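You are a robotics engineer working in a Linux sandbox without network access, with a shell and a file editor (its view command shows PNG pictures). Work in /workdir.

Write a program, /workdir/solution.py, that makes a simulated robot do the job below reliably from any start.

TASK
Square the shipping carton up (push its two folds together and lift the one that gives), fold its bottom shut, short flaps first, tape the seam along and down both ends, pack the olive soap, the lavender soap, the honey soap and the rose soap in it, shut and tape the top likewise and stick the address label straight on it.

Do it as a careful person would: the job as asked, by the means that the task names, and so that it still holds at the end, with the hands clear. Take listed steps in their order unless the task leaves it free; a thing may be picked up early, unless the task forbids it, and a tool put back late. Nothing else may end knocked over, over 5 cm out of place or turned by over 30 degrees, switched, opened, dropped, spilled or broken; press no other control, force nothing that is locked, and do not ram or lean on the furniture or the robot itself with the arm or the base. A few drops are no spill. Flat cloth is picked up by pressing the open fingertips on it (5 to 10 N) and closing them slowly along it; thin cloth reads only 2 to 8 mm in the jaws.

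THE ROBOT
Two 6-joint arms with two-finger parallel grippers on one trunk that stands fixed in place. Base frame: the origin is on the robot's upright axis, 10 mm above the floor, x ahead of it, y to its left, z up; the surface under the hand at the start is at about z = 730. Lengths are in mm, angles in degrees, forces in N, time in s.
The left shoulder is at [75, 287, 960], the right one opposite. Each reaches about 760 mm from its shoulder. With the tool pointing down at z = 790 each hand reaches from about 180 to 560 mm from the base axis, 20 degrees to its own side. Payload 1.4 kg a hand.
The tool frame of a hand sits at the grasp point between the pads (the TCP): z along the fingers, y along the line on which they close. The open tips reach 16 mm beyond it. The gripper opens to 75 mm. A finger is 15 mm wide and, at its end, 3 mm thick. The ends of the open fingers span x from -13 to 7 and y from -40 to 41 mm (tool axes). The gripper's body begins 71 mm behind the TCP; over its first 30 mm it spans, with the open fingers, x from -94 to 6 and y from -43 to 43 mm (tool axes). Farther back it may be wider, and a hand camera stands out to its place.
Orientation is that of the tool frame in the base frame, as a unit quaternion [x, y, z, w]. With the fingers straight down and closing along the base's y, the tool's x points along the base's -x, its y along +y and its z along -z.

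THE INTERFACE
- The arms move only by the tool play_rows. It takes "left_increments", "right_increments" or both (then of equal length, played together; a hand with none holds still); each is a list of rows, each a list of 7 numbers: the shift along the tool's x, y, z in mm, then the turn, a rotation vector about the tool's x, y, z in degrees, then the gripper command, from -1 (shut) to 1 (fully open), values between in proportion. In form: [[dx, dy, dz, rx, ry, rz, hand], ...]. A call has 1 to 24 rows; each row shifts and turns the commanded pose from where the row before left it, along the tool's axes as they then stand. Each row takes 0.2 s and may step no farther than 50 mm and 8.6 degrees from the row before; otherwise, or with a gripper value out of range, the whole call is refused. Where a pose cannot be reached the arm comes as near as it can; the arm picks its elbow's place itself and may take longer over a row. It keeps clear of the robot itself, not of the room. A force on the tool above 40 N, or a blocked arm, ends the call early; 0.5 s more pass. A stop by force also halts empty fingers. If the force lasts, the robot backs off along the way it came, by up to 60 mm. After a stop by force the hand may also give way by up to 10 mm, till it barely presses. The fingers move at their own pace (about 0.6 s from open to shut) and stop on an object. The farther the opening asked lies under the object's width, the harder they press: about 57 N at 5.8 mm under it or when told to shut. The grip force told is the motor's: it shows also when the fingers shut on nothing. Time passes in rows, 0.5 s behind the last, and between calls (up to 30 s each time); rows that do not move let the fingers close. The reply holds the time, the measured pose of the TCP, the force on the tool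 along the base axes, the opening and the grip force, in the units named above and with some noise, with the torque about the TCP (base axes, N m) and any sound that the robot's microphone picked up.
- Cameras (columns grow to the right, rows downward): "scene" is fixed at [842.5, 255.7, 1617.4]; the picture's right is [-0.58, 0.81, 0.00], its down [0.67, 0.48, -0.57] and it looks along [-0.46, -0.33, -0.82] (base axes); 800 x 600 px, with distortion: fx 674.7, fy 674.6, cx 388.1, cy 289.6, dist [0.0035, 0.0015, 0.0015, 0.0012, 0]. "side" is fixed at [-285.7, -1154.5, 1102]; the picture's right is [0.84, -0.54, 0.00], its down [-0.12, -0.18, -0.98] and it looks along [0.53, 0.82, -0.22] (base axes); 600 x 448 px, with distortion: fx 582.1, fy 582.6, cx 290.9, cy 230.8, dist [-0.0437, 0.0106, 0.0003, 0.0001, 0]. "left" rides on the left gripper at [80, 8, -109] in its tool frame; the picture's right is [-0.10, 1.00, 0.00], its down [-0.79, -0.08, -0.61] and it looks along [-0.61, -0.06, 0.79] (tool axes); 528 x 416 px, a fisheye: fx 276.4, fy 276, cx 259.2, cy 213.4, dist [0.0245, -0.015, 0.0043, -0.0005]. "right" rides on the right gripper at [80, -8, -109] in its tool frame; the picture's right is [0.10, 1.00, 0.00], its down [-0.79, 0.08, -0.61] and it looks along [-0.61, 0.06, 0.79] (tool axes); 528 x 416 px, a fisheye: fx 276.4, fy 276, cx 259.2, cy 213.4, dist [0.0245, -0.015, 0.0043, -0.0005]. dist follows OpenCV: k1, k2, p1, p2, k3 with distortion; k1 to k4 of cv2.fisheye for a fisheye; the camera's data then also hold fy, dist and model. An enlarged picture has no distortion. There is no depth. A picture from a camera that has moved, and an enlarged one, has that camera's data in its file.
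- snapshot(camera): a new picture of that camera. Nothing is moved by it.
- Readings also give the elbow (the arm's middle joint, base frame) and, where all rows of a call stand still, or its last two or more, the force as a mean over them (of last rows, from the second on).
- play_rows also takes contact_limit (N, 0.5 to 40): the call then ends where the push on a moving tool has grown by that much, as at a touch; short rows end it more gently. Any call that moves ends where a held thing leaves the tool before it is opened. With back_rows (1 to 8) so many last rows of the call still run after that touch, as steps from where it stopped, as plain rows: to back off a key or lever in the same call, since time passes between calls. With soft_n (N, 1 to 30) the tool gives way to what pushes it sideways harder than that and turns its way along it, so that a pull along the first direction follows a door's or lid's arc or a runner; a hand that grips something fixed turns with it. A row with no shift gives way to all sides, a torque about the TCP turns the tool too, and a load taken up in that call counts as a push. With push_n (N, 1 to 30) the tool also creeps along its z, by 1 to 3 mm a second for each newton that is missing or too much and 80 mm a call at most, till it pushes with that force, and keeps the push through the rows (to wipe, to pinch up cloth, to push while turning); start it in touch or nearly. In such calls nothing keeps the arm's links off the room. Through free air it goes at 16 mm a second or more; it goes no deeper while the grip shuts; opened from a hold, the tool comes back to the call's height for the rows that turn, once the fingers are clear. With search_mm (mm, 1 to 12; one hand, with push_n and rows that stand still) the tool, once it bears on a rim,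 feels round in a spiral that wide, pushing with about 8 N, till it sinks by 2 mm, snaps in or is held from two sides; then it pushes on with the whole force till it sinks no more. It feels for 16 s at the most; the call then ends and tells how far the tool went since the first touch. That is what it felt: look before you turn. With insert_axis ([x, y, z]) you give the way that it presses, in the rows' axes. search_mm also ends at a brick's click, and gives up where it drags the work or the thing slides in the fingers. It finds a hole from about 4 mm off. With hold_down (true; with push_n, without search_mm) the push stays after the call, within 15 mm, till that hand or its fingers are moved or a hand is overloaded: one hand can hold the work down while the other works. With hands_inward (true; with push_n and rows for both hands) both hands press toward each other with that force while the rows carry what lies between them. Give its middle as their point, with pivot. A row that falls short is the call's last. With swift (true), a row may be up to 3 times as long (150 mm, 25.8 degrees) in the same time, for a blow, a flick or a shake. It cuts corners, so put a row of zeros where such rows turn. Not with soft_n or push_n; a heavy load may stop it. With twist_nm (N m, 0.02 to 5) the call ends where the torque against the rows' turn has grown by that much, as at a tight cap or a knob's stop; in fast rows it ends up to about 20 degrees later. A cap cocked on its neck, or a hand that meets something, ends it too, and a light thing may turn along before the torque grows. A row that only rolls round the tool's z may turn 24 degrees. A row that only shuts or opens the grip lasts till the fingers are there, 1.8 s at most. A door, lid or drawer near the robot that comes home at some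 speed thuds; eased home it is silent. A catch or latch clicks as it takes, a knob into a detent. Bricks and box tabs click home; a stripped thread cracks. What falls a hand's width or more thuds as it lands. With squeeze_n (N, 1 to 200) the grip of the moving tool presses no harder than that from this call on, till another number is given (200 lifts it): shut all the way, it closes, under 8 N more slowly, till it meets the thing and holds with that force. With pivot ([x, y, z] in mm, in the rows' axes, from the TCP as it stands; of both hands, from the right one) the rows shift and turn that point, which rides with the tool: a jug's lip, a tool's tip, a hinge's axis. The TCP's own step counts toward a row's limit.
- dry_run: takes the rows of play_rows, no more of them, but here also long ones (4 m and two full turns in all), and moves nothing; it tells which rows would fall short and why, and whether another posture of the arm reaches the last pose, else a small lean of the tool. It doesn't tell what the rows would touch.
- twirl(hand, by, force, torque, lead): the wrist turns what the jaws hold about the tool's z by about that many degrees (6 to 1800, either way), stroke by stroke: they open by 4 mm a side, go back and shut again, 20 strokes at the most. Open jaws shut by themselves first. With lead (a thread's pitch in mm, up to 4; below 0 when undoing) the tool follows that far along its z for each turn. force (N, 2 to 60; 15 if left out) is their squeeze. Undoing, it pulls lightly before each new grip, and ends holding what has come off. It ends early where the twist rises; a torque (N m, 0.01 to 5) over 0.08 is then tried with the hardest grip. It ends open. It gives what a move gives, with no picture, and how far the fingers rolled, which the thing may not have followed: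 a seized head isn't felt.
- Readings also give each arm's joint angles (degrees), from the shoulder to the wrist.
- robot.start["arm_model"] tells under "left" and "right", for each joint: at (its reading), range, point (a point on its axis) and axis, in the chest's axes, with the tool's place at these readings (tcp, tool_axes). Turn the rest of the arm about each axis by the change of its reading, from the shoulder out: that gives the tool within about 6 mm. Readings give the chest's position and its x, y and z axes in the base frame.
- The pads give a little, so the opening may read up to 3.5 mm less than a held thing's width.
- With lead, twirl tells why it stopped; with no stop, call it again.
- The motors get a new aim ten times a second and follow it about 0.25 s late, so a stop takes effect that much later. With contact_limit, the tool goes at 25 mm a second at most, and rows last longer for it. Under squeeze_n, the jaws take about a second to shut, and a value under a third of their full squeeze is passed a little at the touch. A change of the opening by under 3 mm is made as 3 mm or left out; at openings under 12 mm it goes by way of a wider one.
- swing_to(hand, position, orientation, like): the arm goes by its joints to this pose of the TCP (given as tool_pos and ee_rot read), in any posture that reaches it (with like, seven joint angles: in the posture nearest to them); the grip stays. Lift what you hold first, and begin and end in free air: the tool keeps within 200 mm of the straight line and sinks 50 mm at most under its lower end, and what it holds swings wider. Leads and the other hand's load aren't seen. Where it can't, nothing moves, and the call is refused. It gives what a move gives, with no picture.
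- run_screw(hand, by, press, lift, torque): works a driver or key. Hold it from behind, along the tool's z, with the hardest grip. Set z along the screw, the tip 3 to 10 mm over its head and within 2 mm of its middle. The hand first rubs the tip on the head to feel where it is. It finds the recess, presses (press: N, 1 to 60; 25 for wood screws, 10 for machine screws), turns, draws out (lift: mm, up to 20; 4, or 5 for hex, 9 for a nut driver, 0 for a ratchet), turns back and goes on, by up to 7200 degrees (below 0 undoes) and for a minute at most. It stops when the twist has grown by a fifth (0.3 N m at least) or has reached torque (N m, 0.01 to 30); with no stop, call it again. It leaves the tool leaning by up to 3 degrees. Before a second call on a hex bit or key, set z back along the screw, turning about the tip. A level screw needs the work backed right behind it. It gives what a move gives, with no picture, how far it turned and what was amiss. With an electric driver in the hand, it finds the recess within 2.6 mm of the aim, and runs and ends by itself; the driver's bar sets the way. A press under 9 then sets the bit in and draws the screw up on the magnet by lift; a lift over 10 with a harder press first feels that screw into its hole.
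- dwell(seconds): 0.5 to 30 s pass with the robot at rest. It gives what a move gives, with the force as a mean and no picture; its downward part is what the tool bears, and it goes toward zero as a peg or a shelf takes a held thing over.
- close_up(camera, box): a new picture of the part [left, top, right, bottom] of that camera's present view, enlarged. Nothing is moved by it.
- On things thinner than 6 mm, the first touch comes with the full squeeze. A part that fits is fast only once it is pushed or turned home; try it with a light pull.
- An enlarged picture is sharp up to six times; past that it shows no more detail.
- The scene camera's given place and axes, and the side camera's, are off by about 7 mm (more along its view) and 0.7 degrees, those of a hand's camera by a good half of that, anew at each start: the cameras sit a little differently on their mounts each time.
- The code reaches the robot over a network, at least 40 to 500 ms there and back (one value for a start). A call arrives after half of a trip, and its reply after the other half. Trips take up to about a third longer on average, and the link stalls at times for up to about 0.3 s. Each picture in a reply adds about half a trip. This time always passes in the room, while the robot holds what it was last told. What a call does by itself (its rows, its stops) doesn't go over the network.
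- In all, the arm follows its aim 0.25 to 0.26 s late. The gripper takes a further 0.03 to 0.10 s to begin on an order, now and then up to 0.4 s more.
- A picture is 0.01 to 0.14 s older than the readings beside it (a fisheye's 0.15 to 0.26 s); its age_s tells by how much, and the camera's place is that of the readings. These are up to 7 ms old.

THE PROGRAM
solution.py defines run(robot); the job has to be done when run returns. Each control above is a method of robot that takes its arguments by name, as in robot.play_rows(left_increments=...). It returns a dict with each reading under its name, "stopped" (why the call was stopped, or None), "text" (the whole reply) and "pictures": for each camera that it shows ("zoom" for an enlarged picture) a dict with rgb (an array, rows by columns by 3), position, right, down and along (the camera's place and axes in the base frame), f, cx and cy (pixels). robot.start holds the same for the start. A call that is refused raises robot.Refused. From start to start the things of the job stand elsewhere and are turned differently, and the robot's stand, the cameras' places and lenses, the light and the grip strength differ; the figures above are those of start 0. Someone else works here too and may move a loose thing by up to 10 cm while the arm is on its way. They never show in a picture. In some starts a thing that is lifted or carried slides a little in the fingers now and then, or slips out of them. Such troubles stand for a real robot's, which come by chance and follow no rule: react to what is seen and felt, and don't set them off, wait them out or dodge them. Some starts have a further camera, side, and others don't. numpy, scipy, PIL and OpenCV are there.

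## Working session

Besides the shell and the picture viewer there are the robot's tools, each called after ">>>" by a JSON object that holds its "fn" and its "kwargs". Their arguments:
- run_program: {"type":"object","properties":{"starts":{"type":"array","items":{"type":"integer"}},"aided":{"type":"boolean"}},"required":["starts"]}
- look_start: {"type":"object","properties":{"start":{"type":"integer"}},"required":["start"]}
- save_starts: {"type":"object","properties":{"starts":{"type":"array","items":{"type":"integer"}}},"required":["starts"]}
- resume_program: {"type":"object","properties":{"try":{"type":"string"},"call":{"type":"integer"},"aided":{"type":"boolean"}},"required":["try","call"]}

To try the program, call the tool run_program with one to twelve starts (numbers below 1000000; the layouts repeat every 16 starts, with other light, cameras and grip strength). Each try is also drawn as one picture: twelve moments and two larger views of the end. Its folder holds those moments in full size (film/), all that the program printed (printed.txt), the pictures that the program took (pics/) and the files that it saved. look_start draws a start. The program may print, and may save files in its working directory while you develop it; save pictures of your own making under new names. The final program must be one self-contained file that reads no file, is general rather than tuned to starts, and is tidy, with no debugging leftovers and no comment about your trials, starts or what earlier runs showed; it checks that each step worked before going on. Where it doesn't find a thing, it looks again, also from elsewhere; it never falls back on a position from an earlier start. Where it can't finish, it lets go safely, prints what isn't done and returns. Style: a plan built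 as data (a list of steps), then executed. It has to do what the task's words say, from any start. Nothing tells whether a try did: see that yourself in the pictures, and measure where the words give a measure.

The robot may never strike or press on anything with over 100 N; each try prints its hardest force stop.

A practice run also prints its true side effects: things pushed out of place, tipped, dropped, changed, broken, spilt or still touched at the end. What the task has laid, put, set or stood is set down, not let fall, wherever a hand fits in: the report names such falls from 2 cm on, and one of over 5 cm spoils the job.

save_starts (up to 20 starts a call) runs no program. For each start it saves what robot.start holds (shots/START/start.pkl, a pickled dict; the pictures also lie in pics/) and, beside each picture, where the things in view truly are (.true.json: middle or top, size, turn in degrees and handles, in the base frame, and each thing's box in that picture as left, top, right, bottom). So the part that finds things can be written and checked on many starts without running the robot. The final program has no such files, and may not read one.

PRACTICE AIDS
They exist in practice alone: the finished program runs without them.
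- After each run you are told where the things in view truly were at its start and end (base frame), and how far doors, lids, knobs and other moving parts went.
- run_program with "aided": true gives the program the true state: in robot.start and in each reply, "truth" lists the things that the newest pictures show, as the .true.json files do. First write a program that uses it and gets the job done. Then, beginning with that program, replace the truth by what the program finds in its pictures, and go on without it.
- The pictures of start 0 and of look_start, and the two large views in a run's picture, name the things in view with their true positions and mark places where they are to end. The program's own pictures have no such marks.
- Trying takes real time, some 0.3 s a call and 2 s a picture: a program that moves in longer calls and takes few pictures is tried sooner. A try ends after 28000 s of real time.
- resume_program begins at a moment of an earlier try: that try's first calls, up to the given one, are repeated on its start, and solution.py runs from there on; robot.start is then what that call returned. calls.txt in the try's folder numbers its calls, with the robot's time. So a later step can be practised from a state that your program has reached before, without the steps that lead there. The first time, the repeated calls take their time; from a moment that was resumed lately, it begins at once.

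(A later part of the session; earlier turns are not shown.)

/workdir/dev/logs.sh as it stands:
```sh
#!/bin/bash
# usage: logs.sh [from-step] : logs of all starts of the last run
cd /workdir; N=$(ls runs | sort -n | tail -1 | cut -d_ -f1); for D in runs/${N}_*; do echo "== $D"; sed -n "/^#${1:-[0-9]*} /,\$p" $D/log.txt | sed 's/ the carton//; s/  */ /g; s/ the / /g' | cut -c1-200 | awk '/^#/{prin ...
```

```bash
cd /workdir && dev/logs.sh 6
```

```text
== runs/051_start10

#6 [138] 237s;[146] bent |l 270,-153,754 e10,-11,12 4d F-3,0,14 M-5,-5,3 w0.0 |r 390,-216,844 e0,1,0 1d F-1,0,1 M4,2,4 w0.0; [154] carton l 407,-108,-83 d -82,23,2 a 26 true [30.3] q 82/2;TROUBLE does not stay square;[163] bent |l 283,-88,753 e13,4,17 6d F-1,-1,12 M-1,-7,-2 w0.0 |r 409,-134,848 e1,-1,5 1d F1,-5,8 M1,3,5 w0.0; [171] carton l 406,-106,-83 d -2,-1,0 a 86 true [84.6] q 74/2
#7 [172] 308s;[179] pinched |l 365,-110,963 e-1,1,1 1d F0,0,-1 M-9,-8,-2 w2.7; [187] carton l 340,-124,-84 d 10,2,-1 a 2,2,6,2 true -0,1,-0,-0 q 68/16
#8 [188] 333s;[194] towed |l 350,-167,968 e-3,2,0 1d F-2,4,-2 M10,-1,5 w2.7; [203] carton l 444,-164,-52 d 5,1,0 a 9,3,14,34 true -0,1,-0,2 q 58/18; [207] carton l 440,-163,-53 d -3,-2,-1 a 6,2,30,3 true -0,1,-0,2 q 69/13
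#9 [208] 366s;[214] short |r 480,-218,899 e7,-4,10 4d F0,1,8 M-8,-3,1 w0.0; [220] carton r 436,-141,-54 d -19,10,-2 a 70,3,3,-2 true 76,-2,-0,1 q 67/8
#10 [221] 391s;[227] short |r 402,-87,894 e3,6,3 2d F3,0,4 M-1,1,4 w0.0; [233] carton r 433,-139,-54 d -4,0,0 a 70,3,70,-3 true 76,-2,76,1 q 76/7
#11 [234] 416s; [250] carton r 435,-138,-56 d 1,2,-2 a 90,3,90,90 true 90,-1,90,90 q 70/1; [262] carton l 430,-144,-59 d 1,-8,-4 a 88,52,88,54 true 88,50,88,53 q 72/7
#12 [263] 467s; [267] gun r d -1,0,-1 q 95/2; [271] gun r d 0,-2,1 q 87/1; [275] held 2,0,-14 q 44/0; [282] held 2,1,-11 q 47/0; [284] heard: rip, rip; roller -13,0,4 at 126,-12,-15; roller 1,8,7 at 110,10,0; [287] heard: rip; roller 0,-11,-7 at 10,12,15; [294] heard: rip, rip, rip, rip; roller -10,3,-11 at -102,12,53; roller 0,1,4 at -128,-12,55; roller 59,-34,57 at -126,-55,55; [300] heard: snap, rip; [304] heard: snap; [307] held 2,1,-16 q 45/0; [313] gun r d 0,1,2 q 87/1; [317] carton r 432,-141,-60 d -1,4,-1 a 90,90,90,90 true 90,90,90,90 q 85/3; orange 66,67,66,67,69,68,64,59,53,44,28; orange 67,67,69; orange 0,0,1;TROUBLE tape does not go down an end; [327] gun r d 0,1,-1 q 94/1; [330] gun r d 2,0,1 q 88/1; [334] held 0,0,-16 q 41/0; [341] held 0,1,-18 q 42/0; [343] heard: rip, rip; roller -14,0,3 at 126,-12,-15; roller -1,8,9 at 110,10,0; [346] heard: rip, rip, rip; roller 1,-10,-8 at 10,12,15; [353] heard: rip, rip, rip, rip; roller -13,5,-10 at -102,12,53; roller 2,1,4 at -128,-12,55; roller 59,-33,56 at -126,-55,55; [358] heard: snap, rip; [363] heard: snap; [366] held 2,-1,-18 q 39/0; [372] gun r d 5,-1,2 q 85/1; [376] carton r 430,-139,-61 d -3,-1,-1 a 90,90,90,90 true 90,90,90,90 q 86/3; orange 66,67,66,67,66,66,66,65,65,64,60; orange 68,68,68; orange 0,0,0;TROUBLE tape does not go down an end
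== runs/051_start11

#6 [127] 219s;[136] bent |l 298,-207,746 e15,-15,25 7d F-1,1,12 M-2,-8,-1 w0.0 |r 417,-214,841 e0,-3,5 1d F2,-8,12 M3,5,5 w0.0; [144] carton l 416,-189,-87 d 3,-3,0 a 86 true [85.2] q 91/1
#7 [145] 258s;[152] pinched |l 374,-167,957 e-1,2,2 1d F-1,0,0 M2,-8,0 w2.7; [160] carton l 347,-200,-87 d 7,0,0 a 0,-3,11,5 true -0,-0,0,-0 q 74/13
#8 [161] 282s;[167] towed |l 353,-167,965 e-2,1,4 2d F-1,1,1 M13,2,1 w2.7; [176] carton l 444,-193,-53 d 28,-17,-1 a 10,-5,67,15 true -0,-0,0,1 q 74/13;[182] towed |l 363,-162,965 e0,0,5 2d F3,-4,3 M21,-10,-1 w2.7; [191] carton l 456,-180,-56 d 26,0,-4 a 18,4,67,20 true -0,-0,-1,0 q 70/19;[197] towed |l 370,-157,962 e4,1,4 3d F3,-3,2 M22,-22,-11 w2.7; [206] carton l 453,-152,-54 d 2,15,-2 a 15,9,67,10 true -0,-0,-1,5 q 68/24; [209] carton l 445,-140,-53 d -14,1,0 a 10,10,67,36 true -0,-0,-1,5 q 70/17
#9 [210] 351s; [214] stopped in row 23 (right hand): arm was blocked (hand on something outside);TROUBLE stopped in row 23 (right hand): arm was blocked (hand on something outside); commanded pose is now measured one; [218] stopped in row 22 (right hand): force on tool passed its limit at 46 N (the readings are from after stop);TROUBLE stopped in row 22 (right hand): force on tool passed its limit at 46 N (the readings are from after stop); commanded pose is now measured one
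== runs/051_start2
```

```bash
cd /workdir && wc -l src/* dev/*.py
```

```text
   205 src/a_kin.py
   159 src/ab_room.py
   247 src/b_rig.py
   210 src/c_cal.py
   247 src/d_see.py
   109 src/dd_things.py
    81 src/de_carton.py
   137 src/e_job.py
   176 src/eb_square.py
   162 src/f_flaps.py
   203 src/g_tape.py
    60 src/h_turn.py
   141 src/i_soap.py
    14 src/j_label.py
   173 src/k_site.py
    30 src/z_plan.py
    71 dev/ba.py
    23 dev/ba2.py
    29 dev/ba3.py
    26 dev/ba4.py
    28 dev/ba5.py
    36 dev/ba6.py
    57 dev/base.py
    37 dev/design.py
    11 dev/ed.py
     1 dev/exp.py
    39 dev/exp1.py
    23 dev/exp2.py
    23 dev/exp_close.py
    14 dev/exp_long.py
    30 dev/f.py
    34 dev/fake.py
     0 dev/fake_more.py
    19 dev/help.py
  2354 dev/lib.py
    15 dev/map.py
    14 dev/mont.py
    24 dev/scenes.py
    47 dev/stand.py
    10 dev/t.py
    27 dev/t1.py
    20 dev/t2.py
    20 dev/t3.py
    14 dev/t4.py
    23 dev/t5.py
    59 dev/u.py
  5482 total
```

```bash
cd /workdir && cat src/de_carton.py src/e_job.py
```

```text
# ---------------------------------------------------------------- the opened carton
# Lying, it keeps the flat carton's frame. Standing, its frame lies on the table under its middle, x along the seam. Flaps 0 to 3 stand at +x, +y, -x and -y.

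RIM_BOTTOM_UP, RIM_UPRIGHT = 167.0, 95.0  # heights of the long flaps' upper creases
RIM_SIDE = 158.0  # its height when it lies on a side with the bottom shut
CREASES = [turn(Z, 180 + 90 * k) @ (shift(-75, 0, 0) if k % 2 else shift(-110, 0, -4)) for k in range(4)]
FLAP_HALVES = (72, 107) * 2


def tube_solids(lying, shear):
    """The carton lying on a long wall, with its short walls at an angle to the table."""
    top = lying @ shift(150 * cs(shear), 0, 4 + 150 * sn(shear))
    return [block(place, (-111, -121, 0), (111, 121, 4)) for place in (lying, top)] + [
        block(lying @ shift(110 * s, 0, 4) @ turn(Y, -shear), (0, -117, 0), (150, 117, -4 * s)) for s in (-1, 1)]


def fit_tube(views, layers, lying, shear):
    def shape(values):
        return [[corners(solid) for solid in tube_solids(slid(lying, values), max(2, values[3]))]]

    values, shown, amiss = fit(views, [layers], shape, (0, 0, 0, shear), (16, 16, 8, 12), 110)
    return slid(lying, values), max(2, values[3]), shown, amiss


def flap_frame(box, k, rim):
    """The middle of a flap's crease, x inward and z up."""
    return box @ shift(0, 0, rim) @ CREASES[k]


def carton_solids(box, rim, angles):
    if rim == RIM_SIDE:
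        return [block(box, (-114, -85, 0), (114, 85, rim))]
    return [block(box, (-114, -79, 0), (114, 79, rim))] + [
        block(flap_frame(box, k, rim) @ turn(Y, angle), (-4, -half, 0), (0, half, 75))
        for k, (angle, half) in enumerate(zip(angles, FLAP_HALVES))]


def wall_solids(box, rim):
    return [block(flap_frame(box, k, rim), (-4, -half - 7, 4 - rim), (0, half + 7, 0)) for k, half in enumerate(FLAP_HALVES)]


def flap_angles(views, layers, box, rim, angles, worked):
    """For the flaps that were worked on, the angles that go best with the outline and the edges in the pictures."""
    windows = [Window(view, layer, apply(box, (0, 0, rim)), 230) for view, layer in zip(views, layers)]
    walls = wall_solids(box, rim)
    expected, angles = angles, list(angles)
    for k in worked * 2:
        solids, half = carton_solids(box, rim, angles), FLAP_HALVES[k]
        del solids[k + 1]
        rest, crease = [corners(solid) for solid in solids], flap_frame(box, k, rim)
        masks = [without_edges(view, solids[1:] + walls) for view in views]

        def score(angle):
            flap = crease @ turn(Y, angle)
            outline = apply(flap, [(-2, -half, 0), (-2, -half, 75), (-2, half, 75), (-2, half, 0)])
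            edges = np.stack([outline[:-1], outline[1:]], 1)
            total = -40 * math.sqrt(abs(angle - expected[k]) + 8)
            for view, w, mask in zip(views, windows, masks):
                facing = step(abs(flap[:3, 0] @ unit(w.eye - flap[:3, 3])), 0.1, 0.4)
                total += w.weight * (w.cover([*rest, outline]) - 0.2).sum()
                total += 8 * facing * edge_support(view, mask, edges, solids[1:] + walls)
            return total

        angles[k] = max(range(-50, 94, 2), key=score)
    return angles


def fit_box(views, layers, box, rim, angles, worked):
    """The standing carton's pose and flaps near the given ones, and the shares of its outline for and against them."""
    def shape(values):
        return [[corners(solid) for solid in carton_solids(slid(box, values), rim, angles + free @ values[3:])]]

    for steps in (16, 4):
        free = np.eye(4)[:, np.abs(angles) < 35]
        values, shown, amiss = fit(views, [layers], shape, np.zeros(3 + free.shape[1]),
                                   steps * vec(1, 1, *[0.5] * (1 + free.shape[1])), 100)
        box = slid(box, values)
        angles = flap_angles(views, layers, box, rim, angles + free @ values[3:], worked)
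    return box, angles, shown, amiss


# ---------------------------------------------------------------- what is known of the work

SIGHTS = np.array([turn(Z, way) @ turn(X, -90 - steep) @ turn(Z, roll) @ shift(0, 0, -1) @ turn(X, -14)
                   for way in range(0, 360, 15) for steep in (30, 42, 54, 66, 78) for roll in range(-90, 91, 30)])
RESTS = np.array([(out, back, 110, 65, 0, 0) for out in (0, -20, 15, -40) for back in (-20, -35)])  # the right arm's


class Job:
    def __init__(self, robot):
        self.rig = Rig(robot)
        self.scene = Scene(self.rig)
        self.lying, self.shear = None, 2
        self.box, self.rim, self.flaps = None, None, [0, 0, 0, 0]
        self.sites, self.gun_home, self.packed, self.attempt = {}, None, [], 0

    def look(self, side):
        view, hand = self.rig.look(side), self.rig[side]
        note_robot(view, hand.mount @ hand.mount_error)
        view.tints = tints(view, self.scene.casts[side])
        return view

    def sight(self, side, points, steep, far, earlier, toward):
        """The best pose from which a hand's camera sees some points, and how much it is disliked."""
        rig, hand, room = self.rig, self.rig[side], self.rig.room(side)
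        cameras = np.concatenate([SIGHTS] * 3)
        reach = np.repeat(vec(1, 0.85, 1.2) * far, len(SIGHTS))
        dislike = np.abs(np.degrees(np.arcsin(cameras[:, 2, 3])) - steep) / 4 + np.abs(reach - far) / 40
        dislike -= 25 * cameras[:, :3, 3] @ toward
        cameras[:, :3, 3] = points.mean(0) + cameras[:, :3, 3] * reach[:, None]
        poses = cameras @ inv(hand.mount)
        q, margin = inverse(side, poses)
        q, poses, eyes, dislike = (a[margin > 4] for a in (q, poses, cameras[:, :3, 3], dislike))
        if not len(q):
            return np.inf, side, None
        screens = [solid for own in rig.things.values() if distance(points, own).min() > 12 for solid in own]
        unseen = hidden(eyes, points, room.other) | (entry(eyes[:, None], points - eyes[:, None], screens) < 1)
        clearance = room.clearance(side, q, 75, hand.load)
        dislike += np.abs(q - hand.joints).max(1) / 30 + 20 * unseen.mean(1) + np.maximum(0, 45 - clearance) / 3
        dislike += 1000 * (clearance < 12) + sum(15 * step(np.linalg.norm(eyes - view.place[:3, 3], axis=1), 250, 50)
                                                 for view in earlier)
        return dislike.min(), side, poses[dislike.argmin()]

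    def watch(self, sides, points, steep=60, far=380, earlier=(), toward=(0, 0, 0)):
        """A picture of some points by one of the given hands, from elsewhere than some earlier ones."""
        rig = self.rig
        sights = [self.sight(side, np.array(points), steep, far, earlier, vec(*toward)) for side in sides]
        dislike, side, T = min(sights, key=lambda sight: sight[0])
        check(dislike < 500, "no camera gets a good view")
        rig.travel(side, T)
        if rig[side].opening < 70 and not rig[side].holds:
            rig.grip({side: 75})
        rig.rest()
        return self.look(side)

    def free(self, side):
        """Take a hand up and out of the other's way."""
        hand = self.rig[side]
        poses = forward(side, RESTS * (1 if side == "right" else vec(-1, 1, 1, 1, 1, 1)))
        self.rig.travel(side, self.rig.room(side).choose(side, poses[:, None], "its rest", 75, hand.load,
                                                         np.arange(len(poses)))[0])

    def approach(self, poses, opening):
        """Bring hands to the poses at which they begin; any other hand gets out of the way."""
        rig = self.rig
        for side in SIDES:
            other = OTHER[side]
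            if side not in poses or other in poses and rig.room(other, *rig.things).ease(other, [[poses[other]]])[0] < 15:
                self.free(side)
        rig.grip(opening if isinstance(opening, dict) else dict.fromkeys(poses, opening))
        for side, T in poses.items():
            rig.travel(side, T)

    def either_hand(self, paths, what, opening, dislike, without=()):
        """The hand and the number of the path that are easiest, of some paths at the carton."""
        room = Room(self.rig.table, self.rig.solids("carton", *without))
        marks = np.array([room.ease(side, paths, opening) for side in SIDES])
        check(marks.max() > (1 if without else -6), f"no hand has a clear way to {what}")
        side, k = np.unravel_index(np.where(marks < 1, marks - 999, marks - dislike).argmax(), marks.shape)
        return SIDES[side], k

    def see(self, name, sides=SIDES):
        """Find a rigid thing again: where it last was, then from elsewhere, then all over the table."""
        scene, views = self.scene, []
        points = np.vstack([corners(solid) for solid in moved(KINDS[name].solids, scene[name])])
        for far in (330, 400):
            views.append(self.watch(sides, points, 68, far, views))
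            if scene.find(name, views, scene[name]):
                return
        views += [self.watch(SIDES, [(450, y, self.rig.table)], 66, 420) for y in (250, 0, -250, -500)]
        check(scene.find(name, views), f"the {name} is not to be seen")

    def hover(self, side, name, grasp, opening):
        """Go over a thing, ready to take it, and see from there that it still lies where it did."""
        rig, scene, before = self.rig, self.scene, self.scene[name]
        rig[side].opening = opening
        rig.travel(side, shift(0, 0, 60) @ before @ grasp)
        rig.rest()
        check(scene.find(name, [self.look(side)], before), f"the {name} is no longer under the hand")
        if name in SOAP_HUES and apart(before, scene[name])[1] > 90:
            scene.note(name, scene[name] @ turn(Z, 180))
        gap, angle = apart(before, scene[name])
        check(gap < 15 and angle < 10, f"the {name} has been moved")

    def note_tube(self, lying, shear):
        self.lying, self.shear = lying, shear
        self.rig.things["carton"] = tube_solids(lying, shear)

    def note_box(self, box=None, flaps=None):
        self.box = self.box if box is None else box
        self.flaps = self.flaps if flaps is None else list(flaps)
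        self.rig.things["carton"] = carton_solids(self.box, self.rim, self.flaps)

    def see_carton(self, sides=SIDES, worked=(), doubt=lambda: False):
        """Find the carton again, lying or standing, and the angles of the flaps that were worked on."""
        views = []
        for _ in range(3):
            if self.box is None:
                points = np.vstack([corners(solid) for solid in tube_solids(self.lying, self.shear)])
                views.append(self.watch(sides, points, 55, 420, views, -0.4 * self.lying[:3, 1]))
            else:
                self.note_box()
                points = apply(self.box, [(x, y, self.rim) for x in (-110, 0, 110) for y in (-75, 75)])
                views.append(self.watch(sides, points, earlier=views))
            layers = self.scene.layers("carton", views, card_look, points.mean(0))
            if self.box is None:
                *state, shown, amiss = fit_tube(views, layers, self.lying, self.shear)
                log_carton(self, views, state, shown, amiss, worked)
                self.note_tube(*state)
            else:
                *state, shown, amiss = fit_box(views, layers, self.box, self.rim, self.flaps, worked)
                log_carton(self, views, state, shown, amiss, worked)
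                self.note_box(*state)
            if shown > 0.4 and amiss < 0.3 * shown and not (len(views) == 1 and doubt()):
                return views
        raise Trouble("the carton is not to be made out")
```

```bash
cd /workdir && cat src/d_see.py src/dd_things.py
```

```text
# ---------------------------------------------------------------- seeing

CUBE = np.array(list(product((-1, 1), repeat=3)), float)


def step(value, low, high):
    return np.clip((value - low) / (high - low), 0, 1)


def corners(solid):
    return apply(inv(solid[0]), CUBE * solid[1])


def moved(solids, place):
    return [(inside @ inv(place), half) for inside, half in solids]


def entry(eye, rays, solids):
    """After how many of their lengths rays first meet one of the solids."""
    first = np.full(rays.shape[:-1], np.inf)
    for inside, half in solids:
        start, along = apply(inside, eye), 1 / (rays @ inside[:3, :3].T + 1e-12)
        near, far = (-start * along - half * np.abs(along)).max(-1), (-start * along + half * np.abs(along)).min(-1)
        first = np.where((near < far) & (far > 0), np.minimum(first, near), first)
    return first


def tints(view, cast):
    """Redness, yellowness and brightness of each pixel, all against the bare table's."""
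    light = np.log(cv2.GaussianBlur(view.rgb.astype(np.float32), (0, 0), 0.6) + 10)
    unclipped = step(light.max(-1), 5.58, 5.5)
    red, yellow = (light[..., k] - light[..., k + 1] - cast[k] * unclipped for k in (0, 1))
    table = light[..., 1][(view.clear > 0.9) & (red + yellow < -0.03) & (red < 0.03)]
    return red, yellow, light[..., 1] - (np.percentile(table, 60) if table.size > 500 else 4.8)


def colour_cast(views, table):
    """By how much a camera shows the table redder and yellower than it is."""
    points = grid(np.arange(400, 650, 8), np.arange(-450, 300, 8), table)
    seen = np.vstack([np.stack([view.sample(points, tint) for tint in tints(view, (0, 0))], -1)
                      [view.sample(points, view.clear) > 0.9] for view in views])
    warmth = seen[:, 0] + seen[:, 1]
    return np.median(seen[warmth < np.percentile(warmth, 15) + 0.08, :2], axis=0) - (-0.04, -0.11)


def card_look(red, yellow, bright):
    shade = np.clip(bright, -0.6, 0)
    return 2 * step(red + yellow + 0.3 * shade, 0.05, 0.28) * step(yellow + 0.1 * shade, 0.02, 0.12) * step(red, -0.05, 0) - 1


def soap_look(red, yellow, bright):
    shade = np.minimum(bright, 0)
    return 2 * np.maximum.reduce([step(red + 0.3 * shade, 0.03, 0.12), step(yellow + 0.3 * shade, 0.02, 0.2),
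                                  step(red - yellow, 0.17, 0.27), step(bright, 0.3, 0.6)]) - 1


def paper_look(red, yellow, bright):
    return (2 * step(bright, 0.1, 0.5) - 1) * step(np.maximum(red, yellow), 0.14, 0.07)


def red_look(red, yellow, bright):
    own = step(red - np.abs(yellow), 0.1, 0.35)
    return own - (1 - own) * step(yellow, 0.25, 0.1)


def roll_look(red, yellow, bright):
    return 2 * np.maximum(step(red + yellow, 0.1, 0.45), step(bright, 0.4, 0.7)) - 1


def table_look(red, yellow, bright):
    return 2 * step(red + yellow, 0.08, -0.06) - 1


def note_robot(view, mount):
    """Mark the pixels that the robot itself does not fill."""
    size = view.rgb.shape[1::-1]
    eye, tool = view.place[:3, 3], view.place @ inv(mount)
    view.sparse_rays = view.rays(grid(np.arange(1.5, size[0], 4), np.arange(1.5, size[1], 4), 0)[..., :2].swapaxes(0, 1))
    joints, _, load = view.arms[OTHER[view.side]]
    centres, radii = bulk(OTHER[view.side], joints, load)
    clear = ~hidden(eye, eye + 2000 * view.sparse_rays.reshape(-1, 3), (centres, radii + 12))
    clear = clear.reshape(view.sparse_rays.shape[:2]) & np.isinf(entry(eye, view.sparse_rays, [BEAM]))
    clear &= np.isinf(entry(eye, view.sparse_rays, [block(tool, (-100, -92, -220), (14, 92, -61))]))
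    clear &= view.sparse_rays @ view.place[:3, 2] > cs(60)
    view.clear = cv2.resize(clear.astype(np.float32), size)
    half = view.arms[view.side][1] / 2
    for s in (-1, 1):
        finger = [(x, s * (half + y), z) for x, thickness, z in (*FINGER, (8, 38, -64)) for y in (0, thickness)]
        outline = cv2.convexHull(view.project(apply(tool, finger)).astype(np.int32))
        cv2.polylines(cv2.fillConvexPoly(view.clear, outline, 0), [outline], True, 0, int(view.focal[0] / 40))


def evidence(view, look, others=(), middle=None, inland=None):
    """For each pixel: 1 where a thing shows, -1 where it surely is not, 0 where something else may hide it."""
    layer = (look(*view.tints) * view.clear).astype(np.float32)
    eye, rays = view.place[:3, 3], view.sparse_rays
    met = entry(eye, rays, [(inside, half + 3) for inside, half in others])
    seen = np.isinf(met) if middle is None else met > np.linalg.norm(middle - eye)
    plain = np.isinf(met) if inland is None else np.isinf(met) & inland(eye, rays)
    seen, plain = (cv2.resize(mask.astype(np.float32), layer.shape[::-1]) for mask in (seen, plain))
    return seen * np.minimum(layer, layer * (0.3 + 0.7 * plain))


def from_above(views, layers, points):
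    """The evidence of several views at a grid of points, the nearer and steeper ones counting more."""
    total, weights = 0, 0.03
    for view, layer in zip(views, layers):
        away = points - view.place[:3, 3]
        weight = 300 * np.abs(away[..., 2]) / (away**2).sum(-1)
        total, weights = total + weight * view.sample(points, layer), weights + weight * view.sample(points, view.clear)
    return (total / weights).astype(np.float32)


def search(views, shapes, heights, table, area=((100, 1000), (-800, 650)), yaws=range(0, 360, 10), cell=5.0):
    """The pose on the table at which cuts through a thing take in most evidence; shapes pairs layers with solids."""
    reach = int(max(np.linalg.norm(corners(solid)[:, :2], axis=1).max() for _, own in shapes for solid in own) / cell) + 1
    xs, ys = (np.arange(low - reach * cell, high + reach * cell, cell) for low, high in area)
    offsets = cell * np.arange(-reach, reach + 1)
    scores = np.zeros((len(yaws), len(xs), len(ys)))
    for (layers, solids), height in product(shapes, heights):
        seen = from_above(views, layers, grid(xs, ys, table + height))
        for k, yaw in enumerate(yaws):
            cut = step(distance(grid(offsets, offsets, height) @ rotv(Z * yaw), solids), cell / 2, -cell / 2)
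            scores[k] += cv2.filter2D(seen, -1, cut, borderType=cv2.BORDER_CONSTANT)
    scores = scores[:, reach:-reach, reach:-reach]
    k, i, j = np.unravel_index(scores.argmax(), scores.shape)
    return pose((xs[i + reach], ys[j + reach], table), rotv(Z * yaws[k]))


class Window:
    """A view's evidence round one point, without the lens's distortion."""

    def __init__(self, view, layer, middle, radius):
        self.eye = view.place[:3, 3]
        far = np.linalg.norm(middle - self.eye)
        self.axes = axes(middle - self.eye, view.place[:3, 1])
        wide = min(radius / far, 1.2)
        self.half = int(np.clip(1.5 * view.focal[0] * wide, 30, 170))
        self.focal = self.half / wide
        offsets = np.arange(-self.half, self.half + 1)
        self.layer = view.sample(self.eye + grid(offsets, offsets, self.focal).swapaxes(0, 1) @ self.axes.T, layer)
        self.weight = 300 * far / self.focal**2  # a cell's area, counted more from close by
        self.far = far

    def cover(self, parts):
        """The evidence inside the outline of some convex parts, each given by its corners."""
        mask = np.zeros(self.layer.shape, np.uint8)
        for part in parts:
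            p = (part - self.eye) @ self.axes
            uv = 16 * (self.half + self.focal * p[:, :2] / np.maximum(p[:, 2:], 10))
            cv2.fillConvexPoly(mask, cv2.convexHull(uv.astype(np.int32)), 1, shift=4)
        return self.layer[mask.view(bool)]

    def telling(self, parts):
        return np.abs(np.append(self.cover(parts), 0)).mean()**3 / self.far


def climb(score, start, steps, rounds=6):
    """The best values near a start, found in ever finer steps."""
    best, most = vec(*start), score(vec(*start))
    single = np.eye(len(best))
    tries = [s * d for d in single for s in (1, -1)]
    tries += [s * single[i] + t * single[j] for i in range(min(len(best), 4)) for j in range(i) for s in (1, -1) for t in (1, -1)]
    for size in 0.5 ** np.arange(rounds):
        for _ in range(15):
            before = most
            for way in tries:
                values = best + size * way * steps
                if (got := score(values)) > most:
                    best, most = values, got
            if most == before:
                break
    return best


def fit(views, layers, shape, start, steps, margin=50):
    """Bring a thing's outline onto the evidence. shape gives, for some values, the convex parts that go with each
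    set of layers. Tells the values and the shares of the outline that speak for and against them."""
    points = np.vstack([part for parts in shape(vec(*start)) for part in parts])
    middle = (points.min(0) + points.max(0)) / 2
    radius = np.linalg.norm(points - middle, axis=1).max() + margin
    windows = [[Window(view, layer, middle, radius) for view, layer in zip(views, own)] for own in layers]

    def covers(values):
        return [[w.weight * w.cover(parts) for w in own] for own, parts in zip(windows, shape(values))]

    telling = np.argsort([-w.telling(shape(vec(*start))[0]) for w in windows[0]])[:7]
    windows = [[own[k] for k in telling] for own in windows]
    values = climb(lambda v: sum(cover.sum() for own in covers(v) for cover in own), start, steps)
    inside = np.concatenate([[0]] + [w.cover(parts) for own, parts in zip(windows, shape(values)) for w in own])
    return values, np.mean(np.maximum(inside, 0)), np.mean(inside < -0.5)


def without_edges(view, solids):
    """The clear pixels of a view, but for those along the edges that some solids show."""
    eye, mask = view.place[:3, 3], view.clear.copy()
    points = np.vstack([np.linspace(own[a], own[a | bit], 60) for own in map(corners, solids)
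                        for a in range(8) for bit in (1, 2, 4) if not a & bit])
    for u, v in view.project(points[entry(eye, points - eye, solids) > 0.98]):
        cv2.circle(mask, (round(u), round(v)), 4, 0, -1)
    return mask


def edge_support(view, mask, edges, solids):
    """The length of some edges along which the picture shows a step or a line, less some for where it shows none."""
    eye = view.place[:3, 3]
    points = np.linspace(edges[:, 0], edges[:, 1], 14, axis=1)[:, 1:-1]
    along = edges[:, 1:] - edges[:, :1]
    across = np.cross(points - eye, along)
    length = np.linalg.norm(across, axis=-1) / np.linalg.norm(points - eye, axis=-1)
    across /= np.linalg.norm(across, axis=-1, keepdims=True)
    a, b, c = (view.sample(points + d * across, view.tints[2]) for d in (-4, 0, 4))
    strength = step(np.abs(a - c) + 0.5 * np.abs(b - (a + c) / 2), 0.02, 0.3)
    shown = view.sample(points, mask) * (entry(eye, points - eye, solids) > 0.98)
    return ((strength - 0.3) * shown * length).mean(1).sum()


def slid(place, values):
    return place @ pose((*values[:2], 0), rotv(Z * values[2]))


def settle(views, shapes, place):
    """The pose near a given one at which a rigid thing fits best, and the shares for and against it."""
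    parts = [np.array([corners(solid) for solid in solids]) for _, solids in shapes]
    values, shown, amiss = fit(views, [layers for layers, _ in shapes],
                               lambda v: [apply(slid(place, v), own) for own in parts], (0, 0, 0), (6, 6, 4))
    return slid(place, values), shown, amiss


def table_corner(views, table, things):
    """The table's near left corner: x runs inland from its front edge, y outward over its left edge."""
    layers = [evidence(view, table_look, things) for view in views]
    cell, best = 5.0, (-np.inf, None)
    xs, ys = np.arange(-100, 900, cell), np.arange(-700, 1000, cell)
    seen = from_above(views, layers, grid(xs, ys, table))
    for yaw in np.arange(-40, 40, 0.5):
        points = grid(xs, ys, table) @ rotv(Z * yaw).T
        at = ((points[..., :2] - (xs[0], ys[0])) / cell).astype(np.float32)
        turned = cv2.remap(seen, at[..., 1], at[..., 0], cv2.INTER_LINEAR)
        band = np.r_[-np.ones(8), 0, np.ones(8)]
        front = cv2.filter2D(turned, -1, band[:, None]).cumsum(1)
        left = cv2.filter2D(turned, -1, -band[None])[::-1].cumsum(0)[::-1]
        if (front + left).max() > best[0]:
            best = ((front + left).max(), pose(points.reshape(-1, 3)[(front + left).argmax()], rotv(Z * yaw)))
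    return best[1]


# ---------------------------------------------------------------- the things on the table
# Each has a frame on the table's top.

HERE = np.eye(4)


def drum(middle, radius, low, high):
    return [block(pose((*middle, 0), rotv(Z * a)), (-radius, -0.26 * radius, low), (radius, 0.26 * radius, high))
            for a in range(0, 180, 30)]


# The flat carton: the origin lies under the middle of its lower long wall, x points to the fold that gives.
FLAT = [block(HERE, (-111, -121, 0), (261, 121, 10))]
# The tape gun: the origin lies under its handle, x points to the roller.
GUN_RED = [block(HERE, (-74, -11.5, 13), (51, 11.5, 45))] + drum((114.5, 22.5), 36, 49, 55)
GUN_ROLL = drum((114.5, 22.5), 54, 5, 53)
GUN = [GUN_RED[0], block(HERE, (55, -34, 0), (170, 78, 55)), block(HERE, (170, -52, 0), (234, 10, 55))]
# The label: x runs along it toward the feeder's back; its first 24 mm hang free.
LABEL = [block(HERE, (-45, -30, 74.5), (45, 30, 75.5))]
FEEDER = LABEL + [block(HERE, (-14, -59, 0), (92, 59, 75)), block(HERE, (-22, -50, 70), (-14, 50, 75))]
LEAFLET = [block(turn(Z, way) @ shift(-96, 0, 0) @ turn(Y, 20), (0, -210, 0), (5, 210, 282)) for way in (0, 180)]
SOAP = [block(HERE, (-44, -26.5, 0), (44, 26.5, 33))]
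SOAP_HUES = {"olive": 103, "lavender": -64, "honey": 83, "rose": -8}
WALLS = [block(HERE, (-900, 0, -700), (1500, 400, 1500)), block(HERE, (840, -1500, -700), (1500, 0, 1500))]


class Kind:
    """How a rigid thing looks: pairs of a colour and the solids that have it, where to cut them, how they may be turned."""

    def __init__(self, solids, looks, heights, yaws):
        self.solids, self.looks, self.heights, self.yaws = solids, looks, heights, yaws


KINDS = {
    "leaflet": Kind(LEAFLET, [(paper_look, LEAFLET[:1])], (10, 70, 130, 190, 250), range(-60, 61, 4)),
    "carton": Kind(FLAT, [(card_look, FLAT)], (6,), range(-150, 30, 5)),
    "gun": Kind(GUN, [(red_look, GUN_RED), (roll_look, GUN_ROLL)], (35, 51), range(0, 360, 10)),
    "label": Kind(FEEDER, [(paper_look, LABEL)], (75,), range(-90, 90, 10)),
    **{name: Kind(SOAP, [(soap_look, SOAP)], (8, 28), range(-90, 90, 10)) for name in SOAP_HUES},
}


def soap_name(views, soap):
    ends = apply(soap, grid((-38, -30, 30, 38), (-16, 0, 16), 26))
    colour = np.zeros(2)
    for view in views:
        sure = view.sample(ends, view.clear) * (view.place[2, 3] - soap[2, 3])**2 / apart(view.place, soap)[0]**3
        colour += [(view.sample(ends, tint) * sure).sum() for tint in view.tints[:2]]
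    return min(SOAP_HUES, key=lambda name: abs(wrap(SOAP_HUES[name] - heading(colour))))


class Scene:
    """Where the things lie, as last seen."""

    def __init__(self, rig):
        self.rig, self.places, self.corner, self.casts = rig, {}, None, {}

    def __getitem__(self, name):
        return self.places[name]

    def note(self, name, place, solids=None):
        self.places[name] = place
        self.rig.things[name] = moved(solids or KINDS[name].solids, place)

    def forget(self, name):
        self.rig.things.pop(name, None)

    def inland(self, points):
        """How far points lie inside the table's edges."""
        p = apply(inv(self.corner), points)
        return np.minimum.reduce([p[..., 0], 840 - p[..., 0], -p[..., 1], 1390 + p[..., 1]])

    def on_table(self, eye, rays):
        return self.inland(eye + rays * (self.rig.table - eye[2]) / np.minimum(rays[..., 2:], -1e-3)) > 8

    def layers(self, name, views, look, middle=None):
        others = [solid for other, own in self.rig.things.items() if other not in (name, "walls") for solid in own]
        return [evidence(view, look, others, middle, self.on_table) for view in views]

    def find_table(self, views):
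        self.casts = {side: colour_cast([view for view in views if view.side == side], self.rig.table) for side in SIDES}
        for view in views:
            view.tints = tints(view, self.casts[view.side])
        self.corner = table_corner(views, self.rig.table, [])
        self.note("walls", self.corner, WALLS)

    def place_of(self, name, views, near):
        kind, where = KINDS[name], {}
        middle = None if near is None else near[:3, 3] + kind.heights[0] * Z
        shapes = [(self.layers(name, views, look, middle), solids) for look, solids in kind.looks]
        if near is not None:
            where["area"] = np.add.outer(near[:2, 3], (-130, 130))
        place, shown, amiss = settle(views, shapes, search(views, shapes, kind.heights, self.rig.table, yaws=kind.yaws, **where))
        log_fit(self, name, views, near, place, shown, amiss)
        return place if shown > 0.35 and amiss < 0.2 * shown else None

    def find(self, name, views, near=None):
        """Note where a thing is, anywhere or near a pose; tells whether it was found."""
        for _ in SOAP_HUES:
            place = self.place_of(name, views, near)
            if place is None:
                break
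            found = soap_name(views, place) if name in SOAP_HUES else name
            self.note(found, place)
            if found == name:
                return True
        return False
```

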